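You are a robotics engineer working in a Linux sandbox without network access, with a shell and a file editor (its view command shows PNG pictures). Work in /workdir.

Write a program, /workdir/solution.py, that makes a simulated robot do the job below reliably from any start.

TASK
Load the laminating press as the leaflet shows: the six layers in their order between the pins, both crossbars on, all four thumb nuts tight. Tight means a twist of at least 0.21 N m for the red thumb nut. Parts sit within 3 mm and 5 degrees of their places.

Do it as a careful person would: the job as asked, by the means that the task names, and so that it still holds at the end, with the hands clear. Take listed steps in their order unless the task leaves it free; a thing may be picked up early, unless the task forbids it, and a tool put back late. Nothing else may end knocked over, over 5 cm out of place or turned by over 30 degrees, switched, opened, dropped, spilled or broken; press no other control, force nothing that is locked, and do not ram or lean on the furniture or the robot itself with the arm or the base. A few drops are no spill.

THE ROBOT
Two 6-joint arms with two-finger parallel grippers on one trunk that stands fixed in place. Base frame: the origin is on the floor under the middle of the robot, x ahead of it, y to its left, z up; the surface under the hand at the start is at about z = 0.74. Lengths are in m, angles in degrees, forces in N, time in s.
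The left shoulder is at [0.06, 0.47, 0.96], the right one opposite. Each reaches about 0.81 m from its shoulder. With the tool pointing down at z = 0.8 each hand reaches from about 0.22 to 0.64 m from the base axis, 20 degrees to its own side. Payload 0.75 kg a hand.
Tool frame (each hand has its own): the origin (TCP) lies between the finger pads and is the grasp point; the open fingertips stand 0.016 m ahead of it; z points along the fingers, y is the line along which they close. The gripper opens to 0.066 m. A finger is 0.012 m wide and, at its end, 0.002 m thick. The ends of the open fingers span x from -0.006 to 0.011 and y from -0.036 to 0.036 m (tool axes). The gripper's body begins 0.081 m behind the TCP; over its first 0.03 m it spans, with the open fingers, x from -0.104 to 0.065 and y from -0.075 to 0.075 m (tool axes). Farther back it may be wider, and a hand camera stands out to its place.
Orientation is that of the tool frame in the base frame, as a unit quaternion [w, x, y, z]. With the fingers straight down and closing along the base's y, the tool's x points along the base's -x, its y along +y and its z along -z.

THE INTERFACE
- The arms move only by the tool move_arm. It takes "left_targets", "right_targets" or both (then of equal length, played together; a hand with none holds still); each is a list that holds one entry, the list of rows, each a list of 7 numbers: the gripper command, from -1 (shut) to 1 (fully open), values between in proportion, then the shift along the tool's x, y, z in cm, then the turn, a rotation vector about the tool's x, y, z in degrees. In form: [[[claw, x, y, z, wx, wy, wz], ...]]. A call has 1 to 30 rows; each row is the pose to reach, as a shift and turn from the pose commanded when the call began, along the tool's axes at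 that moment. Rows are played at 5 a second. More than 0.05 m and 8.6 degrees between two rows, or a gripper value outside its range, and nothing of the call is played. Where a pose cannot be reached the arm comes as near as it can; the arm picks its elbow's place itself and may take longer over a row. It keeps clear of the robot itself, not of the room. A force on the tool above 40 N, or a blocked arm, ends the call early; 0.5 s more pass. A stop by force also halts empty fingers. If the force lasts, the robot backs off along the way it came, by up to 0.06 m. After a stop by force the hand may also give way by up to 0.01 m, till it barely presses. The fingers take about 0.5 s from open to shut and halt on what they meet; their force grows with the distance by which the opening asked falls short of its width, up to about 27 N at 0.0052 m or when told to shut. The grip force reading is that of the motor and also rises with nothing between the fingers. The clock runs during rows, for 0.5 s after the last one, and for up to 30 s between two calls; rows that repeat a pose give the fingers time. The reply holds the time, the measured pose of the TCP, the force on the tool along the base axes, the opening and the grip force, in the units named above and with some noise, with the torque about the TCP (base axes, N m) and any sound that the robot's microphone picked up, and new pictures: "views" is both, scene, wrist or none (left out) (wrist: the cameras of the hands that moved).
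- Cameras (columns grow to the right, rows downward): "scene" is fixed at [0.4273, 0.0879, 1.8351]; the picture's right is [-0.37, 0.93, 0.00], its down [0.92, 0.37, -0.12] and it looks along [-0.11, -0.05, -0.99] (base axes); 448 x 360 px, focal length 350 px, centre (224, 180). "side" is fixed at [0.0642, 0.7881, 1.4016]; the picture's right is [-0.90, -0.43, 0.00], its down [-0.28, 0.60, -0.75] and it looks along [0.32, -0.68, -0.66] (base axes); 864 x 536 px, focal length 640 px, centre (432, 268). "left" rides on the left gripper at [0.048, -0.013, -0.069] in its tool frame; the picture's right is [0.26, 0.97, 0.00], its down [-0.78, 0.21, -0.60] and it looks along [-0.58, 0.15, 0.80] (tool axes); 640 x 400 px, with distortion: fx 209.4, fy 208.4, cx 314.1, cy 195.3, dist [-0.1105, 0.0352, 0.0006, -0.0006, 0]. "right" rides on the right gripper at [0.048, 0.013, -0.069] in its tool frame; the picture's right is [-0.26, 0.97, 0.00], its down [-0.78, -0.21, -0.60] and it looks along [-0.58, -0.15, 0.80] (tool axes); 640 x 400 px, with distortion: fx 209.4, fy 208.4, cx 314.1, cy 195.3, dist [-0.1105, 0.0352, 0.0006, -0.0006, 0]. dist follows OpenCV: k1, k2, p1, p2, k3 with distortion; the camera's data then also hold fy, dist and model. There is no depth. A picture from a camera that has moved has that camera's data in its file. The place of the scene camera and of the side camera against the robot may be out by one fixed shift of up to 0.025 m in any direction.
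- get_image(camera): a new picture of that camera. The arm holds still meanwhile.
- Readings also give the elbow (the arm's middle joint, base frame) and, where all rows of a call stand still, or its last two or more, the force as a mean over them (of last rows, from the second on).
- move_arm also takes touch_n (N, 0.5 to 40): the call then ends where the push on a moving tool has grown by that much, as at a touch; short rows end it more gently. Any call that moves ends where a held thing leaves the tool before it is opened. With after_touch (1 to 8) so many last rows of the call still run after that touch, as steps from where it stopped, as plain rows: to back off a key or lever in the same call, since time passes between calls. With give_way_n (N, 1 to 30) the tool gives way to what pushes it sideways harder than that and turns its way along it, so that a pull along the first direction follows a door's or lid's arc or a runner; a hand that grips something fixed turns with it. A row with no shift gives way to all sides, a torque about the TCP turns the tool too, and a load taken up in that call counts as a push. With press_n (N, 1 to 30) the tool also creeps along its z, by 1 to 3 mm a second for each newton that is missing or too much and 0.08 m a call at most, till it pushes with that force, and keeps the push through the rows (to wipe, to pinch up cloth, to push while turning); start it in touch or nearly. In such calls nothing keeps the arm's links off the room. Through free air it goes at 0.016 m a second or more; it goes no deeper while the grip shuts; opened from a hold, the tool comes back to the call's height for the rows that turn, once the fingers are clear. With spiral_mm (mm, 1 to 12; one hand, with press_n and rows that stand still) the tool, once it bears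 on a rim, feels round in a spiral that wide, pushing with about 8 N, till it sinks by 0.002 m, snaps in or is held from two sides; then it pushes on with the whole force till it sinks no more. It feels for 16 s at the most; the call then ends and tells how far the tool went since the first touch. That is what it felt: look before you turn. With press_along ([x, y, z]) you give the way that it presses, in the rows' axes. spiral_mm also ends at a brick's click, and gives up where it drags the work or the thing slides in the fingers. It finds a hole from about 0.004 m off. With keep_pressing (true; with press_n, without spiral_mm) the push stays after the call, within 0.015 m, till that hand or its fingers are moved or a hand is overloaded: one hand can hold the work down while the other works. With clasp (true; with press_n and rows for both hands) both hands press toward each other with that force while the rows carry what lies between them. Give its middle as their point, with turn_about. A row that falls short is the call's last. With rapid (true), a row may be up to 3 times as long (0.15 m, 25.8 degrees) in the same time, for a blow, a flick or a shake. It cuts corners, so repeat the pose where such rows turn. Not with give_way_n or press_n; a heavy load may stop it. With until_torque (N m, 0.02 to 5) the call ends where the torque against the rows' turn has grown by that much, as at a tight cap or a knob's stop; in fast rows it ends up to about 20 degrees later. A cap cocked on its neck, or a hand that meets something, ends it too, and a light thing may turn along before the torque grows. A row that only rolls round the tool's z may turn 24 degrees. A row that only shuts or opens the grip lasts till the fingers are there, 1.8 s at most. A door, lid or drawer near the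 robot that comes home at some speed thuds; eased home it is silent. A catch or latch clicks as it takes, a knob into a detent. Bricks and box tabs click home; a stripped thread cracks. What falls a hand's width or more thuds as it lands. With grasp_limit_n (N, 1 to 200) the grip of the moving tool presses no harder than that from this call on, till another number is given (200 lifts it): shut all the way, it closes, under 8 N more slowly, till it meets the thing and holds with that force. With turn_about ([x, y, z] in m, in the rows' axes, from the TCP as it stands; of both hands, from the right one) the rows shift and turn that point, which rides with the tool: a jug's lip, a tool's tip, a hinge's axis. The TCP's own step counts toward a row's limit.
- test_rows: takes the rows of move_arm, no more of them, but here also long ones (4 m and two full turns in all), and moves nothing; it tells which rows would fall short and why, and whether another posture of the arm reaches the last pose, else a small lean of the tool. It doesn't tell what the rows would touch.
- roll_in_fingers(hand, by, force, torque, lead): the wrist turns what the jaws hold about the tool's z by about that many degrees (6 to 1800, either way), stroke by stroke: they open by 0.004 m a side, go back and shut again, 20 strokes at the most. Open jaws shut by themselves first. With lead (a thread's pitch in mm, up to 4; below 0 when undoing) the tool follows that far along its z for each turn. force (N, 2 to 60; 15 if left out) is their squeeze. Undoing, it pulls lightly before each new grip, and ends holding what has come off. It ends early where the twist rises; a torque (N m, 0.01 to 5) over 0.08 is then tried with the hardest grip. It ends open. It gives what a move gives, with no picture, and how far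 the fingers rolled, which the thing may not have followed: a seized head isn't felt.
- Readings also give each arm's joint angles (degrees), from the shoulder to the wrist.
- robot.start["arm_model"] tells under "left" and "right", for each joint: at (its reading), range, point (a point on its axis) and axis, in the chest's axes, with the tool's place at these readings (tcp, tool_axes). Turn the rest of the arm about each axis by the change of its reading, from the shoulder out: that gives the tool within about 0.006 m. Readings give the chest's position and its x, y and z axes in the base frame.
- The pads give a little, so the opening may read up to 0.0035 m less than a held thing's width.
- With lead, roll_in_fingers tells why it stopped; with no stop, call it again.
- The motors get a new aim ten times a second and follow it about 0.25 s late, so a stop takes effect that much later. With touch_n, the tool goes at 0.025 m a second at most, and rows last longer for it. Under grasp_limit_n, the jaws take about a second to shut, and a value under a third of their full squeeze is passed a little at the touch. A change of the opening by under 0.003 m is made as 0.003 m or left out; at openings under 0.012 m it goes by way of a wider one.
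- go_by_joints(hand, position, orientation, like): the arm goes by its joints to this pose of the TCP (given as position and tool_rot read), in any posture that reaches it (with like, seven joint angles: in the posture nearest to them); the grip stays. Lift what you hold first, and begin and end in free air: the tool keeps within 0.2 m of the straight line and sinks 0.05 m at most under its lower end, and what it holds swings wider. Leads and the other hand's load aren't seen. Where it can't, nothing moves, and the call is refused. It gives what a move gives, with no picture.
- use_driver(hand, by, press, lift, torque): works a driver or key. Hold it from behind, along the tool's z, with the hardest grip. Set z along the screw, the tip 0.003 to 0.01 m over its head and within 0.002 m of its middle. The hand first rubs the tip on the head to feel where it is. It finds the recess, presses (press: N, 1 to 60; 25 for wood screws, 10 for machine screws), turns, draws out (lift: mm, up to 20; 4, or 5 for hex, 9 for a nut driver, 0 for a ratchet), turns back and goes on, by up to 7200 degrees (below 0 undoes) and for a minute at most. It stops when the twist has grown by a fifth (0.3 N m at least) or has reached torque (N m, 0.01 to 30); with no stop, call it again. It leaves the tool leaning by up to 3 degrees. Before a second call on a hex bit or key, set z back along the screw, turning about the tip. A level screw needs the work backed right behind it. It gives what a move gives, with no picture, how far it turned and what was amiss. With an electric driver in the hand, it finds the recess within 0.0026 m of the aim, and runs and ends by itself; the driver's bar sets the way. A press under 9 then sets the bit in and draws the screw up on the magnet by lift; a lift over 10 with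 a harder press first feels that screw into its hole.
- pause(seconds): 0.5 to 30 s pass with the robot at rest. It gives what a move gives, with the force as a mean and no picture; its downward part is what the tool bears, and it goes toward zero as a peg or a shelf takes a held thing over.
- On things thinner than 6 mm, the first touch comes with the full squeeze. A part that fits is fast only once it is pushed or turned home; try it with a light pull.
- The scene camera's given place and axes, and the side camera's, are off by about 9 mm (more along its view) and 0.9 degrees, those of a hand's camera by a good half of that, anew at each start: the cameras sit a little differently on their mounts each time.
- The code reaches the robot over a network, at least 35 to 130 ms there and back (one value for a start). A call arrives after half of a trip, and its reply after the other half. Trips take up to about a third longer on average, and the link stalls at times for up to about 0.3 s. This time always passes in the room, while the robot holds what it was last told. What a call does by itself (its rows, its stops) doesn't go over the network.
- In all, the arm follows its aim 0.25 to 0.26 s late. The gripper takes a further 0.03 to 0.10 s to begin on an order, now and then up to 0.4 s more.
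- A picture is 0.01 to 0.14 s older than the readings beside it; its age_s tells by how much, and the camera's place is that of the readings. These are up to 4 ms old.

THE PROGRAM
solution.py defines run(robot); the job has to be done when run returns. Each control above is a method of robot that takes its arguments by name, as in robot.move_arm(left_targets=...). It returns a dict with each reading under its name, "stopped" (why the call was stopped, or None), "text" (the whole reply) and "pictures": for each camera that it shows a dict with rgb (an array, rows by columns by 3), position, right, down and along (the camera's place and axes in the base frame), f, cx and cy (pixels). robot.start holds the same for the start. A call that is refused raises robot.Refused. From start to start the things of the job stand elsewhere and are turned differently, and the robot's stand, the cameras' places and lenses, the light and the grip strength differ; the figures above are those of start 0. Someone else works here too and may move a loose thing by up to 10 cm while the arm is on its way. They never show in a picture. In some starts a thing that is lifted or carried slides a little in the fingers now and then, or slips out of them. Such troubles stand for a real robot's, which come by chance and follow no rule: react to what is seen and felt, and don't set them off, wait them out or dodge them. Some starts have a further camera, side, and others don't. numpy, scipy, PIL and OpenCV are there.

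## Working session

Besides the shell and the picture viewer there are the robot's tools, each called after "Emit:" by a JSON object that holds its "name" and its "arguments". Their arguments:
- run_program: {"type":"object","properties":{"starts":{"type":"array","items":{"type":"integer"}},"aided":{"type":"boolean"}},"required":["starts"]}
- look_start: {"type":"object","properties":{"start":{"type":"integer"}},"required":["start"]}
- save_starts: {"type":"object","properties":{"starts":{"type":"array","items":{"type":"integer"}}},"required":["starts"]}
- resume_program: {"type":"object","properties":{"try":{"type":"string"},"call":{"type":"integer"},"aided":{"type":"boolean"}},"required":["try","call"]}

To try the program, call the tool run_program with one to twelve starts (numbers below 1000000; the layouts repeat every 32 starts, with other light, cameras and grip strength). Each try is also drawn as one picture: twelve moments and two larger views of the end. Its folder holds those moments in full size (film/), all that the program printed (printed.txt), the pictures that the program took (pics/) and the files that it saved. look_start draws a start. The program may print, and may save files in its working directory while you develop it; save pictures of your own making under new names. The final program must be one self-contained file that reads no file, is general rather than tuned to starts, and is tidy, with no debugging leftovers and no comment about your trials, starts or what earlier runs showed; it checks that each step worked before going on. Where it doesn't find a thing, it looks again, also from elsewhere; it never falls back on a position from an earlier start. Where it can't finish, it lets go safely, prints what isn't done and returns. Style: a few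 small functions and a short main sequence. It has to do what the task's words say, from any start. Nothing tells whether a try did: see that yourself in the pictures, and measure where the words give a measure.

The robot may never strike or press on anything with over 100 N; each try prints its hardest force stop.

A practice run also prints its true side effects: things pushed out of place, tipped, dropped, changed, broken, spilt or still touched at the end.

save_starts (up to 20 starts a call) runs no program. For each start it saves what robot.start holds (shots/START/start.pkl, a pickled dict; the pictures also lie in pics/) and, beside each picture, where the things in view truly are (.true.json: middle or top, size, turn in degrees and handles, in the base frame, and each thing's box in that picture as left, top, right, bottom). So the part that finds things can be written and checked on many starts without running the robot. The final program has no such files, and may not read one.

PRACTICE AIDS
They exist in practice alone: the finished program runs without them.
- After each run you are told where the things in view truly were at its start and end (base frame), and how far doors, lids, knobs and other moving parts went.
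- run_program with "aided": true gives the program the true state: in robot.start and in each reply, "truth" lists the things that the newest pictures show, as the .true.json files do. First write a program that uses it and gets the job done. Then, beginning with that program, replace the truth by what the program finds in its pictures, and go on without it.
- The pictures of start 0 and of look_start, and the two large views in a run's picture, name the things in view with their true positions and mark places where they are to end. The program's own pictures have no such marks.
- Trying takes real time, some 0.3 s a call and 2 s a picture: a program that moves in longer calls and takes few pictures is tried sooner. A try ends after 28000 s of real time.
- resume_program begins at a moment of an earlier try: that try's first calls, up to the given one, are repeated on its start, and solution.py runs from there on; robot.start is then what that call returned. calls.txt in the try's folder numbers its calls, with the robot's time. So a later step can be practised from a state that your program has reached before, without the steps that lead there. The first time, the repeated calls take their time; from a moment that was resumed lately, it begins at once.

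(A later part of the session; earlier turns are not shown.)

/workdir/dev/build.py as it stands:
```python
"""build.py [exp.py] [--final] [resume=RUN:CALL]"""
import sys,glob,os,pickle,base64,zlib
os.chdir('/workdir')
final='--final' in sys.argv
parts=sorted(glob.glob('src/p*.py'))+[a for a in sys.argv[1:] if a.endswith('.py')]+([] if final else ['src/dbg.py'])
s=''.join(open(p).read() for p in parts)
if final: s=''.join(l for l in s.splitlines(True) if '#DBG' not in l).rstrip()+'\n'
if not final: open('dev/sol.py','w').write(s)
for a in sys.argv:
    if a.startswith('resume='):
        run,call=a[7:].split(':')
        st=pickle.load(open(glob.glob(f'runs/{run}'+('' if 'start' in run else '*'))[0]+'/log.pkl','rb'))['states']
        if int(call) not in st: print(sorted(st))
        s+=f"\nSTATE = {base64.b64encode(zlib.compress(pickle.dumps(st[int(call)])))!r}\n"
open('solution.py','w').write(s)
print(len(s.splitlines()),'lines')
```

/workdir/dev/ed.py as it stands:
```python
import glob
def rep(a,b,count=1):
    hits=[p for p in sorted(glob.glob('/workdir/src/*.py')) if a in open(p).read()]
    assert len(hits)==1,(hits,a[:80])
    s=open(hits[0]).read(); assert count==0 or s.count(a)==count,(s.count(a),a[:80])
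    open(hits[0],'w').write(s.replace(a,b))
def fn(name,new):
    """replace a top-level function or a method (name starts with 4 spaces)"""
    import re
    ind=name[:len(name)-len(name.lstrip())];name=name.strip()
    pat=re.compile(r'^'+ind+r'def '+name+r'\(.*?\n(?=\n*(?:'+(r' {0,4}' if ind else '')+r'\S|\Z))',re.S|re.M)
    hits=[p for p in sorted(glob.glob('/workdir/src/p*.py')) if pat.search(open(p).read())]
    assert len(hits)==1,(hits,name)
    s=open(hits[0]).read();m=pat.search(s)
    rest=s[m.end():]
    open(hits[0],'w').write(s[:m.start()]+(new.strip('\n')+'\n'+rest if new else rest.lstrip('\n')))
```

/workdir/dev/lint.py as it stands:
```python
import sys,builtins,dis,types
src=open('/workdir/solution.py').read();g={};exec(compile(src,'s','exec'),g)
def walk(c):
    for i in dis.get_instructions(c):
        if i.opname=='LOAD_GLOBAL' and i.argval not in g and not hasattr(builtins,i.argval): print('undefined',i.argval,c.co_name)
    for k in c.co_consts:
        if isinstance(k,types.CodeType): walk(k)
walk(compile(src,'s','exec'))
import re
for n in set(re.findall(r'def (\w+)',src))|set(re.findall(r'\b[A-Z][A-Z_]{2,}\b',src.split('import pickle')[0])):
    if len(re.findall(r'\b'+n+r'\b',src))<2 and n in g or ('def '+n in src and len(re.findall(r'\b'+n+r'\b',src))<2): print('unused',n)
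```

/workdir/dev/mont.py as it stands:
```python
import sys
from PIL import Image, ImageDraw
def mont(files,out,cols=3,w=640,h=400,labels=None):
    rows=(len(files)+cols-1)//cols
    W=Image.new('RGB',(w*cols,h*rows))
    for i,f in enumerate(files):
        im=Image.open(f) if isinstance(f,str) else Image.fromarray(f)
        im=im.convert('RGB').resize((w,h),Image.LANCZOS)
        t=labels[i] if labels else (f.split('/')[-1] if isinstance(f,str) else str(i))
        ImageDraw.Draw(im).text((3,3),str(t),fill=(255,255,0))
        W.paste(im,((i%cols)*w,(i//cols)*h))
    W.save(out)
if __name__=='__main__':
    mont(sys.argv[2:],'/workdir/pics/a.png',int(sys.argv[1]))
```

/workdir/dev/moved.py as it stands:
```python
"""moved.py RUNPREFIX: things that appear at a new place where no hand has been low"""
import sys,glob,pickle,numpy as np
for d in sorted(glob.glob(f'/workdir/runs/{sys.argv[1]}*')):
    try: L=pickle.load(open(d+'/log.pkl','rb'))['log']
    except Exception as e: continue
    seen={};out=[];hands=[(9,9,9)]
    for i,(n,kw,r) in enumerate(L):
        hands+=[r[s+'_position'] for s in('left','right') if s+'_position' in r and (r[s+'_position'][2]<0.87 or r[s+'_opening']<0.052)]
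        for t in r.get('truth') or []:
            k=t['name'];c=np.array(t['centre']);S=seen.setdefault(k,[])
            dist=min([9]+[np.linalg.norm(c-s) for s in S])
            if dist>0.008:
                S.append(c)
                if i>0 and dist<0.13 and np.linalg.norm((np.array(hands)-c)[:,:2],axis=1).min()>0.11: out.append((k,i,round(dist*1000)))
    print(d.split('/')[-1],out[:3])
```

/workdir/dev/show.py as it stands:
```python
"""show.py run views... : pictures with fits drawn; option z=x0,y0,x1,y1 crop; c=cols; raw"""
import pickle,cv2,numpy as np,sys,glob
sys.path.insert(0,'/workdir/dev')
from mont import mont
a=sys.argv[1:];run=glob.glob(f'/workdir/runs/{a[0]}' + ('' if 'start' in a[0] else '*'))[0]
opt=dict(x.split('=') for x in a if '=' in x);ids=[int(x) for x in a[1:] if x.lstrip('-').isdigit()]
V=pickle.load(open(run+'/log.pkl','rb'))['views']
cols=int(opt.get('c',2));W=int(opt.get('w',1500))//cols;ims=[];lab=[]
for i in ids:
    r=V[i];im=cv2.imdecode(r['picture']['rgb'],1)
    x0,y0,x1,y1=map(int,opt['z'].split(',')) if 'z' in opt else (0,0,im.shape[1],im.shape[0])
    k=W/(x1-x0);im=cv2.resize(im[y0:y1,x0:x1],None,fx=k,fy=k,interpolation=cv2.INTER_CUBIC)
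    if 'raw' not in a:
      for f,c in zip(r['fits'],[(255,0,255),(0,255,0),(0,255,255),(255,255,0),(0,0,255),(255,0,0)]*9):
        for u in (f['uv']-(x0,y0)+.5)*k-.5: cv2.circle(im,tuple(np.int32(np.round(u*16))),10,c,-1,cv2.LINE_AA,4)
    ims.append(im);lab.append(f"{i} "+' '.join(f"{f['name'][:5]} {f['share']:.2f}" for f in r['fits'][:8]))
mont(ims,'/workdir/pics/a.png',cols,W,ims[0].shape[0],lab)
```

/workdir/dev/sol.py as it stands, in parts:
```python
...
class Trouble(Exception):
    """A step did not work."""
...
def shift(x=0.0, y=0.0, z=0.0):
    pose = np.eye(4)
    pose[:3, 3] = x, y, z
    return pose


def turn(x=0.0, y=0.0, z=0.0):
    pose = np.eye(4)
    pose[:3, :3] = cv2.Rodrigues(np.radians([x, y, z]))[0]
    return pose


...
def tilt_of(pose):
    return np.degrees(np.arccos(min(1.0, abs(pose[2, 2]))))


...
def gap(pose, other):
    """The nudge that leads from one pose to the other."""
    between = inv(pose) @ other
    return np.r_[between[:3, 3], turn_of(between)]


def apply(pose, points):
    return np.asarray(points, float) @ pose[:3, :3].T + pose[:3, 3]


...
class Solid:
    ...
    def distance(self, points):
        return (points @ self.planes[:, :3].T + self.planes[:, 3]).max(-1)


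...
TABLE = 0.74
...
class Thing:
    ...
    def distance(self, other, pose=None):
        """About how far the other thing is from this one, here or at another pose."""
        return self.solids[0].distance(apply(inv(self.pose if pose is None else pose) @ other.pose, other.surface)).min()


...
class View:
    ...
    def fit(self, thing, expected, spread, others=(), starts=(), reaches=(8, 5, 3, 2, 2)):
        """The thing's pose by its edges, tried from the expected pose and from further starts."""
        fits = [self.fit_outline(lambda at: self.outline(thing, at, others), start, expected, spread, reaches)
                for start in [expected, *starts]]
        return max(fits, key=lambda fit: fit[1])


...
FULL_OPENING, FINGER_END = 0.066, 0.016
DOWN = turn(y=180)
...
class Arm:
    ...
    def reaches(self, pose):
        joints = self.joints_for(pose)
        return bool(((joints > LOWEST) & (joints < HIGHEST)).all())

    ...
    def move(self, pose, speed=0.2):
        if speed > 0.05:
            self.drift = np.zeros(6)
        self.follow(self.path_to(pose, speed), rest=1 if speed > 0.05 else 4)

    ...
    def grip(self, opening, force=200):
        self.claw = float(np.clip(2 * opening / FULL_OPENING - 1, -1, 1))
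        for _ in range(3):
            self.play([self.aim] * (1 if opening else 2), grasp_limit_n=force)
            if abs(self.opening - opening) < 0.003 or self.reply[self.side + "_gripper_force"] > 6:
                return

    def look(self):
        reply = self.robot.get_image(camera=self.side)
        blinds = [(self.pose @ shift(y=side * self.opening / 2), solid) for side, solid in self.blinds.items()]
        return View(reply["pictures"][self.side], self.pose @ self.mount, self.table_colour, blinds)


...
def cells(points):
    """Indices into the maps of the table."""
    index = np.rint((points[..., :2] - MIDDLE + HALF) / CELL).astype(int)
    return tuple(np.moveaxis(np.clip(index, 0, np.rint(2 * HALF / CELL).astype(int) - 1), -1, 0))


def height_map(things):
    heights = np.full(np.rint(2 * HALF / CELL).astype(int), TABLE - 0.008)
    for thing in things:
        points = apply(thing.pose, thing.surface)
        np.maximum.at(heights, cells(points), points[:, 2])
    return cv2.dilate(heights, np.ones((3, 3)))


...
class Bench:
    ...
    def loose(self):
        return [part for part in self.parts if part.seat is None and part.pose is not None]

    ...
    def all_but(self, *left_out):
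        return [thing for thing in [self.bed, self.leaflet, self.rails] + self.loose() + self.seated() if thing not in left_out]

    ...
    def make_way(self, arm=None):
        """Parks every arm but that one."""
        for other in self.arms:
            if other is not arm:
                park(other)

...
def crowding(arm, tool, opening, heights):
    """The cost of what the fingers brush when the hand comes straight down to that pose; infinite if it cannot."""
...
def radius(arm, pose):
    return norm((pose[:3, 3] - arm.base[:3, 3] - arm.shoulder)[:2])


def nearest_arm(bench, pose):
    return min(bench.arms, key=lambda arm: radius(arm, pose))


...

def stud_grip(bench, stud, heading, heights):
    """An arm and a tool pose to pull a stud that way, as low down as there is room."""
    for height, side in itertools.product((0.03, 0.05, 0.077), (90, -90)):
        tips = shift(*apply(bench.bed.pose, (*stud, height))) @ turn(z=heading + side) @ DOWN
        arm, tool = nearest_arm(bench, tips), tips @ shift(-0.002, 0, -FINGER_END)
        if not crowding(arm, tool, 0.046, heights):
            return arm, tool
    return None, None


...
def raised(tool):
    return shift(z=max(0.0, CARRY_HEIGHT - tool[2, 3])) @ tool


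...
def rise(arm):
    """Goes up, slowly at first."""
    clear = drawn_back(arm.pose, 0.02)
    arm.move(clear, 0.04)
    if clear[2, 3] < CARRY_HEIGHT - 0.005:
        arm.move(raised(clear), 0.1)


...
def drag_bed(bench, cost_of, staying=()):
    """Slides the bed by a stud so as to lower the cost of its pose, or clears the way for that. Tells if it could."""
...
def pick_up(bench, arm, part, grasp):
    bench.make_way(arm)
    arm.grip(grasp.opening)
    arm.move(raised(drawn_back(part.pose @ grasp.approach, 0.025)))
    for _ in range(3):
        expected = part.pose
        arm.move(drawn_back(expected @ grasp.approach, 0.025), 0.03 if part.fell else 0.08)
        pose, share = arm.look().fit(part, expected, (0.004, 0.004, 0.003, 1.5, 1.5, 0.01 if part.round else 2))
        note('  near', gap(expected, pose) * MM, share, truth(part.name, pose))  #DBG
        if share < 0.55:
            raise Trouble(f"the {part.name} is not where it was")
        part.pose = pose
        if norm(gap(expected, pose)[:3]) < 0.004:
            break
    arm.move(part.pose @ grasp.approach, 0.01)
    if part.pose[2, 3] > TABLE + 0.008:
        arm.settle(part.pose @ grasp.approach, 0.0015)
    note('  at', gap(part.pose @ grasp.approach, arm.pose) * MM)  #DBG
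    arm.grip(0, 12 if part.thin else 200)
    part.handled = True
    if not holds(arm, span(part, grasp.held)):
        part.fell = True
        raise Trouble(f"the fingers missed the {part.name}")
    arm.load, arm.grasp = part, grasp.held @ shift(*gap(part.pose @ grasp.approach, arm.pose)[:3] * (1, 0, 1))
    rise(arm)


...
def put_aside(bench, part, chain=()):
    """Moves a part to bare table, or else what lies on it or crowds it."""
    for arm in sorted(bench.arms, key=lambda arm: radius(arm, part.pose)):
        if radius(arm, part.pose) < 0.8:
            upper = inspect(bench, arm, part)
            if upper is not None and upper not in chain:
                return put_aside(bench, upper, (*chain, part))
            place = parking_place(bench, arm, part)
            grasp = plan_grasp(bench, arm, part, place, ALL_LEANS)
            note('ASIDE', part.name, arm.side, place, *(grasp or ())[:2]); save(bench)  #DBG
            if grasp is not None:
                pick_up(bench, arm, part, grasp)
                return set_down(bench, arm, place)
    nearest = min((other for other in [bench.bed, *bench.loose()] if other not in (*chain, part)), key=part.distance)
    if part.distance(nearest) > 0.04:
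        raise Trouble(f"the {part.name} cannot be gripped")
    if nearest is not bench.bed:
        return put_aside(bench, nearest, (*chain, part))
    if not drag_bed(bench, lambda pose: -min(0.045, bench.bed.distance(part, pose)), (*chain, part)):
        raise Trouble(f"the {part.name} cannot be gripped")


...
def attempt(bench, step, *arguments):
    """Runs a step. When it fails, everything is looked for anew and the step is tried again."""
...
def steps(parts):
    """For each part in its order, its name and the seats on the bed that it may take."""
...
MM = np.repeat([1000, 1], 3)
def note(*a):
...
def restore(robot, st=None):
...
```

View /workdir/runs/024_start25/film.png

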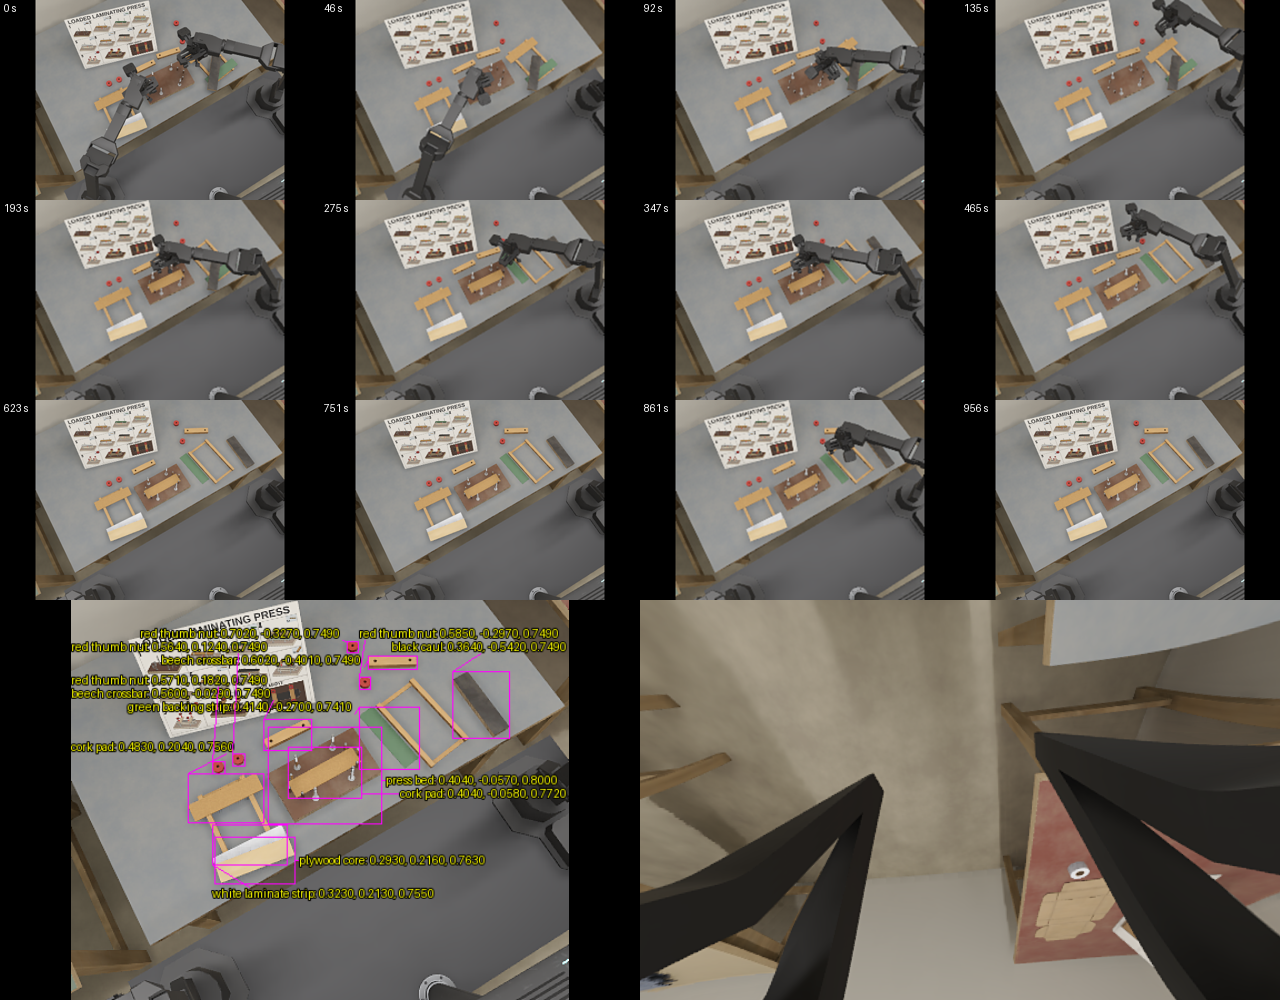

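```bash
cd /workdir && python3 dev/moved.py 024 | grep -v '\[\]'; for x in "19 254" "21 167" "23 220" "17 300" "19 312"; do set -- $x; echo == $1; grep -B4 -m1 "^$2 .*TROUBLE" runs/024_start$1/trace.txt | cut -c1-260; done
```

```text
024_start15 [('green backing strip', 97, 8)]
024_start17 [('green backing strip', 97, 8)]
== 19
244 v61: SEATED black caul [0.12 -0.17 -1.01 0.0977 -0.0508 -0.0195] 0.964 0.812 [([0.371, 0.016, 0.808], 85.0, 0)]
250 v62:   measure crossbar <0.5730 0.1360 0.7580 y165.0 t0.0> 0.872 <0.5743 0.1339 0.7559 y165.0 t0.2> 0.986 <0.5744 0.1340 0.7559 y165.0 t1.4> 0.985 [([0.608, 0.088, 0.749], 165.0, 0)]
250 v62: PLAN crossbar left 0.665 0.506 1.76 <0.0076 0.0000 0.0037 y180.0 t24.0> None
254 v63:   near [0. 0. 0. 0. -0. -0.] 0 [([0.659, 0.159, 0.749], 172.0, 0)]
254 v63: TROUBLE the crossbar is not where it was
== 21
155 v41:   depth 12.8
156 v41:   low [-0.13 -0.53 -1.63 -0.0494 0.26 0.0838]
161 v42:   bed [-0.44 0.43 -0.78 -0.0498 -0.11 0.0717] 0.883
161 v42: SEATED plywood core [0.24 0.17 -0.27 -0.017 -0.0174 -0.0273] 0.767 0.765 [([0.346, -0.016, 0.784], -81.0, 0)]
167 v43: TROUBLE the white laminate strip is not where it was
== 23
216 v55:   measure thumb nut <0.6630 -0.2780 0.7580 y0.0 t0.0> 0.228 <0.6678 -0.2772 0.7576 y-0.0 t0.1> 0.342 <0.6729 -0.2732 0.7557 y-0.0 t1.3> 0.981 [([0.655, -0.298, 0.749], -66.0, 0)]
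216 v55:   measure black caul <0.6044 -0.3787 0.7564 y90.0 t0.0> 0.793 <0.6029 -0.3795 0.7582 y89.7 t0.0> 0.906 <0.6029 -0.3793 0.7581 y89.6 t0.3> 0.959 [([0.584, -0.402, 0.749], -92.0, 0)]
216 v55: PLAN black caul right 0.536 0.57 0 <0.0030 0.0000 0.0060 y180.0 t0.0> None
220 v56:   near [0. 0. 0. 0. -0. -0.] 0 [([0.56, -0.447, 0.749], -92.0, 0)]
220 v56: TROUBLE the black caul is not where it was
== 17
291 v70:   near [-0.0243 1.39 -0.48 3.76 0.31 0.11] 0.917 [([0.555, -0.017, 0.749], -106.0, 0)]
292 v70:   at [-0.0489 -0.58 0.51 -0.0658 -0.12 -0.28]
296 v71:   watch [0.31 0.50 0.51 -3.19 -0.13 -0.21] 0.873 0.0271
300 v72:   watch [2.85 -0.66 -5.22 6.60 23.26 -3.27] 0.363 0.0277
300 v72: TROUBLE the crossbar has slipped
== 19
296 v72:   measure crossbar <0.6020 -0.0120 0.7580 y111.0 t0.0> 0.826 <0.6035 -0.0101 0.7564 y109.8 t0.0> 1 <0.6035 -0.0101 0.7563 y109.8 t1.5> 1 [([0.635, -0.058, 0.749], -71.0, 0)]
296 v72: PLAN crossbar right 0.707 0.528 12.1 <-0.0060 0.0067 0.0025 y-14.7 t35.1> None
300 v73:   near [0.99 0.93 -2.39 -6.76 0.38 -0.11] 0.823 [([0.635, -0.058, 0.749], -71.0, 0)]
311 v73:   at [7.05 6.90 -5.65 -0.81 0.68 0.18]
312 v73: TROUBLE the fingers missed the crossbar
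```

```bash
cd /workdir && awk '$1>=312 && $1<=400' runs/024_start19/trace.txt | cut -c1-200 | head -24; python3 dev/show.py 024_start19 72 73 c=2
```

```text
312 v73: TROUBLE the fingers missed the crossbar
313 v73:   TEXT move_arm right hand out of reach, approached as far as the arm can: row 1 (row 1: the arm can't take that pose from this posture; short by 0.0 m and 3.0 degrees)
319 v74: scene bed <0.3385 0.0620 0.7707 y85.7 t0.0> 0.344 0.787
319 v74: scene crossbar <0.6230 -0.0030 0.7580 y96.0 t0.0> 0.8
327 v77: FALLEN crossbar <0.6230 -0.0030 0.7580 y96.0 t0.0> 0.893 <0.6265 -0.0055 0.7556 y97.5 t1.6> [0.0129 -0.0253 1.00] [([0.658, -0.054, 0.749], -83.0, 0)]
327 v77: PLAN crossbar right 0.728 0.528 13.8 <-0.0241 0.0068 0.0016 y-11.8 t39.9> None
332 v78:   near [0.41 1.75 0.71 1.06 0.79 -0.48] 0.98 [([0.658, -0.054, 0.749], -83.0, 0)]
343 v78:   at [3.85 3.38 -2.97 -0.16 0.24 0.52]
347 v79:   watch [1.03 -0.15 -6.48 0.80 10.15 0.36] 0.838 0.027
351 v80:   watch [0.17 0.0232 -0.56 1.94 0.79 0.11] 0.848 0.0269
351 v80:   bed [1.67 1.37 0.42 0.22 0.17 -0.16] 0.886
353 v81:   watch [-0.0752 -0.0215 -0.0284 0.84 -0.0935 -0.0665] 0.857 0.0269
353 v81:   bed [-0.0863 -0.19 0.69 0.18 -0.076 0.0087] 0.885
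355 v81:   entered [3.22 -1.16 -3.20 0.26 0.17 0.29]
356 v81:   wiggled [-0.57 -0.44 1.63 0.12 0.0893 -0.0159]
357 v82:   watch [0.0709 -0.14 -1.65 -0.94 6.48 -0.67] 0.86 0.0268
357 v82:   depth 3.73
358 v82:   low [2.14 -0.24 -2.70 0.32 -0.26 0.13]
364 v83:   bed [-1.80 -1.02 -0.44 0.11 -0.12 -0.19] 0.921
364 v83: SEATED crossbar [1.00 0.73 -0.72 -0.11 0.0472 0.20] 0.822 0.827 [([0.367, -0.039, 0.825], 175.0, 0)]
370 v84:   measure thumb nut <0.5242 0.2372 0.7538 y0.0 t0.0> 0.832 <0.5244 0.2370 0.7530 y0.0 t0.0> 0.983 <0.5245 0.2370 0.7530 y-0.0 t1.7> 0.983 [([0.558, 0.191, 0.749], -105.0, 0)]
370 v84: PLAN thumb nut left 0.568 0.473 0 <0.0026 -0.0015 0.0060 y150.0 t0.0> None
374 v85:   near [0.23 -0.44 2.23 0.0032 -0.26 0.] 0.986 [([0.558, 0.191, 0.749], -105.0, 0)]
375 v85:   at [1.13 -0.48 2.01 0.0196 0.55 0.17]
```

View /workdir/pics/a.png

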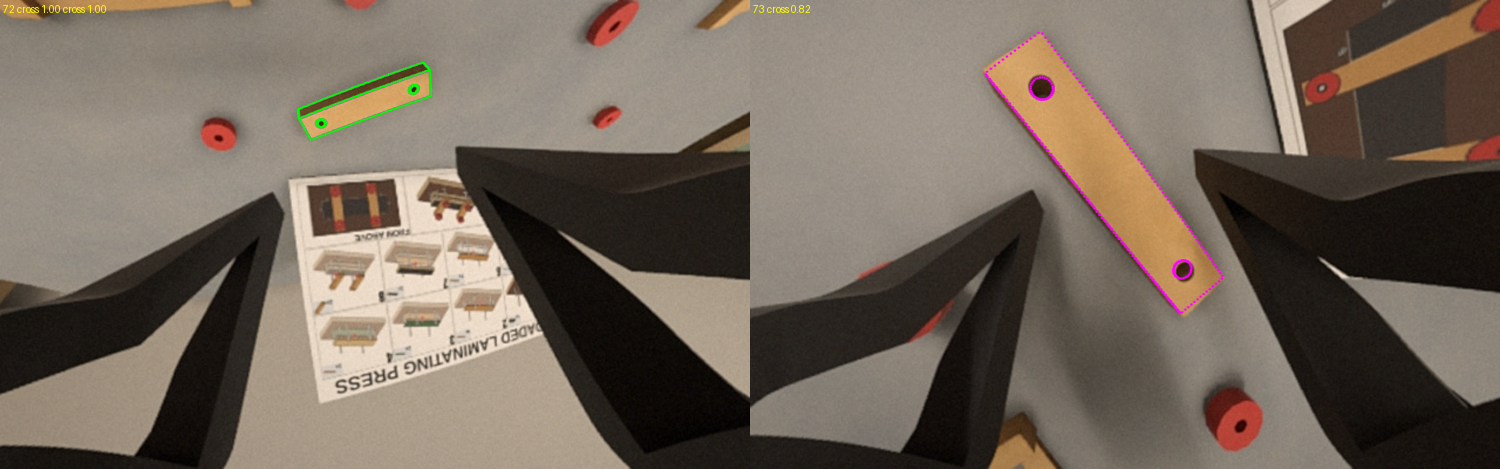

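```bash
cd /workdir && python3 - <<'P'
import sys; sys.path.insert(0,'dev')
from ed import *
rep('''        pose, share = arm.look().fit(part, expected, (0.004, 0.004, 0.003, 1.5, 1.5, 0.01 if part.round else 2))
''','''        tilt = 0.05 if tilt_of(expected) < 2 else 1.5
        pose, share = arm.look().fit(part, expected, (0.004, 0.004, 0.003, tilt, tilt, 0.01 if part.round else 2))
''')
rep('''def stud_grip(''','''def plan_slide(bench, arm, part):
    """A pose to press the shut fingers on a part, and the way to draw it into the open."""
    def cost(way):
        around = cells(apply(shift(*way) @ part.pose, part.face * (1 + 0.04 / part.size)))
        return np.mean((heights[around] > TABLE) | ~bench.smooth[around]) + radius(arm, shift(*way) @ part.pose)

    heights = height_map(bench.all_but(part))
    way = min((0.03 * turn(z=heading)[:3, 0] for heading in range(0, 360, 15)), key=cost)
    for lean, yaw in itertools.product((0, 15, 30, 45), (0, 180, 90, -90)):
        tool = part.pose @ turn(z=yaw) @ turn(y=lean) @ DOWN @ shift(-0.003, 0, -FINGER_END)
        if crowding(arm, tool, 0, heights) == 0 and arm.reaches(shift(*way) @ tool):
            return tool, way
    raise Trouble(f"the {part.name} cannot be gripped")


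def stud_grip(''')
rep('''    nearest = min((other for other in [bench.bed, *bench.loose()] if other not in (*chain, part)), key=part.distance)
    if part.distance(nearest) > 0.04:
        raise Trouble(f"the {part.name} cannot be gripped")
    if nearest is not bench.bed:
        return put_aside(bench, nearest, (*chain, part))
    if not drag_bed(bench, lambda pose: -min(0.045, bench.bed.distance(part, pose)), (*chain, part)):
        raise Trouble(f"the {part.name} cannot be gripped")
''','''    make_room(bench, part, (*chain, part))


def make_room(bench, part, staying):
    """Moves away what leaves the fingers no room beside a part, or else slides the part."""
    nearest = min((other for other in bench.all_but(*staying) if part.distance(other) < 0.04), key=part.distance, default=None)
    if nearest in bench.loose():
        put_aside(bench, nearest, staying)
    elif nearest is not bench.bed or not drag_bed(bench, lambda pose: -min(0.045, bench.bed.distance(part, pose)), staying):
        slide_clear(bench, nearest_arm(bench, part.pose), part)


def slide_clear(bench, arm, part):
    tool, way = plan_slide(bench, arm, part)
    note('SLIDE', part.name, tool, way)  #DBG
    bench.make_way(arm)
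    arm.grip(0)
    arm.move(raised(tool))
    arm.move(shift(z=0.016) @ tool, 0.08)
    arm.move(shift(z=-0.006) @ tool, 0.01)
    note('  pressed', gap(tool, arm.pose) * MM, arm.reply[arm.side + '_wrist_force'])  #DBG
    arm.move(shift(*way[:2], -0.006) @ tool, 0.02)
    note('  drawn', gap(shift(*way) @ tool, arm.pose) * MM, arm.reply[arm.side + '_wrist_force'])  #DBG
    rise(arm)
    part.pose, part.fell = shift(*way / 2) @ part.pose, True
''')
rep("other.surface)).min()","other.surface)).min(initial=9)")
P
cat > dev/e20.py <<'P'
def run(robot):
    bench = restore(robot)
    name, seats = list(steps(bench.parts))[1]
    attempt(bench, load_part, name, seats)
P
python3 dev/build.py dev/e20.py resume=024_start25:175
```

```text
1578 lines
```

Emit:
{"name": "resume_program", "arguments": {"try": "024_start25", "call": 175, "aided": true}}

```text
start 25: the program ran to its end; ended at 743 s after 72 calls; force stops 0; side effects: none; picture: runs/025_start25/film.png
truly, at the start (base frame, m): press bed middle [0.419, -0.091, 0.8], turned -94.0 degrees; cork pad middle [0.483, 0.204, 0.756], turned -93.0 degrees; green backing strip middle [0.317, -0.383, 0.755], turned -82.0 degrees; plywood core middle [0.293, 0.216, 0.763], turned -99.0 degrees; white laminate strip middle [0.323, 0.213, 0.755], turned -93.0 degrees; cork pad middle [0.481, -0.36, 0.756], turned -82.0 degrees; black caul middle [0.329, -0.342, 0.765], turned -40.0 degrees; beech crossbar middle [0.56, -0.029, 0.749], turned -93.0 degrees; beech crossbar middle [0.564, -0.19, 0.749], turned -101.0 degrees; red thumb nut middle [0.571, 0.182, 0.749], turned -79.0 degrees; red thumb nut middle [0.564, 0.124, 0.749], turned -154.0 degrees; red thumb nut middle [0.585, -0.297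, 0.749], turned -110.0 degrees; red thumb nut middle [0.702, -0.327, 0.749], turned -141.0 degrees; batten rest middle [0.403, 0.208, 0.747], turned -93.0 degrees; batten rest middle [0.401, -0.371, 0.747], turned -82.0 degrees; leaflet middle [0.756, 0.031, 0.873], turned -106.0 degrees
truly, at the end (base frame, m): press bed middle [0.404, -0.057, 0.8], turned -90.0 degrees; cork pad middle [0.483, 0.204, 0.756], turned -93.0 degrees; green backing strip middle [0.404, -0.057, 0.776], turned 90.0 degrees; plywood core middle [0.293, 0.216, 0.763], turned -99.0 degrees; white laminate strip middle [0.323, 0.213, 0.755], turned -93.0 degrees; cork pad middle [0.404, -0.058, 0.772], turned -90.0 degrees; black caul middle [0.364, -0.542, 0.749], turned 1.0 degrees; beech crossbar middle [0.56, -0.029, 0.749], turned -93.0 degrees; beech crossbar middle [0.602, -0.401, 0.749], turned -119.0 degrees; red thumb nut middle [0.571, 0.182, 0.749], turned -79.0 degrees; red thumb nut middle [0.564, 0.124, 0.749], turned -154.0 degrees; red thumb nut middle [0.585, -0.297, 0.749], turned -110.0 degrees; red thumb nut middle [0.702, -0.327, 0.749], turned -141.0 degrees; batten rest middle [0.403, 0.208, 0.747], turned -93.0 degrees; batten rest middle [0.401, -0.371, 0.747], turned -82.0 degrees; leaflet middle [0.756, 0.031, 0.873], turned -106.0 degrees
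```

```bash
cd /workdir && cut -c1-200 runs/025_start25/trace.txt | head -30; cat dev/drop.py
```

```text
7 v2: FALLEN green backing strip <0.4139 -0.2879 0.7421 y7.0 t1.4> 0.984 <0.4136 -0.2880 0.7421 y7.0 t1.2> [-0.0076 0.0192 1.00] [([0.414, -0.27, 0.741], 8.0, 0)]
7 v2: PLAN green backing strip right 0.409 0.54 None
14 v5: FALLEN green backing strip <0.4136 -0.2880 0.7421 y7.0 t1.2> 0.987 <0.4141 -0.2880 0.7420 y7.0 t1.3> [-0.0064 0.0226 1.00] [([0.414, -0.27, 0.741], 8.0, 0)]
14 v5: ASIDE green backing strip right <0.5880 -0.5380 0.7420 y0.0 t0.0>
14 v5: SLIDE green backing strip <0.4172 -0.2879 0.7580 y-173.0 t1.3> [-0.026 0.015 0.]
18 v5:   pressed [-0.68 -0.26 -0.0407 -0.0486 -0.23 -0.0513] [-5.6, -4.1, 15.0]
19 v5:   drawn [-5.95 -0.0595 -0.18 -0.40 -1.13 -0.0148] [8.9, 3.0, 2.3]
28 v8: FALLEN green backing strip <0.4011 -0.2805 0.7420 y7.0 t1.3> 0.992 <0.3936 -0.2719 0.7421 y6.7 t1.4> [-0.0079 0.023 1.00] [([0.393, -0.254, 0.741], 8.0, 0)]
28 v8: PLAN green backing strip right 0.4 0.54 0 <0.0030 0.0000 0.0119 y180.0 t0.0> None
33 v9:   near [0.49 -0.0543 0.36 -0.0028 -0.0082 -0.27] 1 [([0.393, -0.254, 0.741], 8.0, 0)]
34 v9:   at [-0.28 0.15 -2.63 -0.0445 0.14 0.0563]
36 v9:   TEXT move_arm stopped in row 4 (right hand): the held thing left the tool; the commanded pose is now the measured one
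36 v9: TROUBLE the right arm was stopped on its way
42 v10: scene bed <0.4074 -0.0749 0.7695 y88.9 t0.0> 0.432 0.877
42 v10: scene green backing strip <0.3900 -0.2690 0.7560 y6.0 t0.0> 0.881
49 v13: FALLEN green backing strip <0.3900 -0.2690 0.7560 y6.0 t0.0> 0.993 <0.3949 -0.2736 0.7422 y5.7 t1.1> [-0.0094 0.0168 1.00] [([0.395, -0.256, 0.741], 7.0, 0)]
49 v13: PLAN green backing strip right 0.401 0.54 0 <0.0030 0.0000 0.0118 y180.0 t0.0> None
54 v14:   near [1.17 0.45 0.42 -0.0024 -0.0132 -0.26] 1 [([0.395, -0.256, 0.741], 7.0, 0)]
55 v14:   at [-0.17 -0.0407 -2.15 0.0089 0.0213 0.20]
59 v15:   watch [0.93 0.0245 -0.79 -0.64 -0.34 0.0978] 0.976 0.0494
61 v16:   watch [-0.48 0.0396 0.0594 -0.41 -0.0802 0.029] 0.977 0.0494
61 v16:   bed [0.0776 0.66 -0.63 0.0898 0.0473 0.0437] 0.79
63 v17:   watch [0.17 -0.0128 -0.0052 -0.53 0.0283 -0.037] 0.99 0.0494
63 v17:   bed [0.13 -0.28 -0.36 -0.0066 0.0512 -0.0041] 0.756
64 v17:   entered [0.27 0.71 3.67 0.0097 0.19 0.0354]
65 v17:   wiggled [0.85 0.39 3.49 -0.0798 0.29 -0.29]
66 v18:   watch [-0.11 -0.0192 -0.12 -0.90 -3.70 -0.49] 0.987 0.0493
66 v18:   depth 5.61
67 v18:   low [0.81 -0.30 -4.34 -0.11 0.0048 0.18]
72 v19:   bed [-0.27 0.15 -0.19 0.0479 -0.0216 0.0573] 0.84


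PLAIN = PLAIN_KEYS
RNG = np.random.default_rng()
DROP = dict(left=None, todo=set())
_play = Arm.play


def _dplay(self, aims, **options):
    if self.load is None or id(self.load) not in DROP['todo'] or self.claw != -1:
        return _play(self, aims, **options)
    if DROP['left'] is None:
        DROP['left'] = RNG.uniform(0.02, 0.19 + norm((self.pose - BENCH[0].bed.pose)[:2, 3]))
    here = self.forward(self.aim)[:3, 3]
    for k, aim in enumerate(aims):
        there = self.forward(aim)[:3, 3]
        DROP['left'] -= norm(there - here); here = there
        if DROP['left'] < 0:
            origin = self.forward(self.aim)
            if k > 27:
                _play(self, aims[:k - 5]); aims, k, origin = aims[k - 5:], 5, self.forward(self.aim)
            rows = [[-1, *(gap(origin, self.forward(a)) * np.repeat([100, 1], 3)).tolist()] for a in list(aims[:k + 1]) + [aims[min(k + 1, len(aims) - 1)]]]
            rows[-1][0] = rows[-2][0] = float(min(1, 2 * (self.opening + 0.012) / FULL_OPENING - 1))
            self.read(self.robot.move_arm(**{self.side + '_targets': [rows]}))
            self.aim = aims[min(k + 1, len(aims) - 1)] if not self.reply['stopped'] else self.joints.copy()
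            self.robot.pause(seconds=1)
            note('DROPPED', self.load.name, self.pose, gap(BENCH[0].bed.pose, self.pose)[:3] * 1000)
            DROP['todo'].discard(id(self.load)); DROP['left'] = None
            _play(self, [self.aim] * 2, grasp_limit_n=200)
            return False
    return _play(self, aims, **options)


Arm.play = _dplay
BENCH = []
_plain = run


def run(robot):
    if any(np.allclose(robot.start['left_position'], k, atol=0.002) for k in PLAIN):
        return _plain(robot)
    bench = Bench(robot, all_parts()); BENCH.append(bench)
    bench.survey()
    for arm in bench.arms:
        bench.make_way(arm)
        calibrate(arm, bench.bed)
    DROP['todo'] = {id(p) for p in bench.parts if RNG.random() < (P_LAYER if p.is_layer else P_SMALL)}
    failed = 0
    for name, seats in list(steps(bench.parts)):
        try:
            attempt(bench, load_part, name, seats)
        except Trouble as t:
            print('FAILED', name, t); note('FAILED', name, t)
            failed += 1
            bad = [p for p in bench.loose() if p.name == name and p.handled]
            if failed > 2 or not bad or bad[0].is_layer:
                break
            bad[0].name = 'old ' + name
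            let_go(bench)
    bench.make_way(None)
    print('END', len(LOG))
```

```bash
cd /workdir && python3 dev/build.py && python3 dev/lint.py
```

```text
1572 lines
undefined STATE restore
unused __getattr__
unused restore
```

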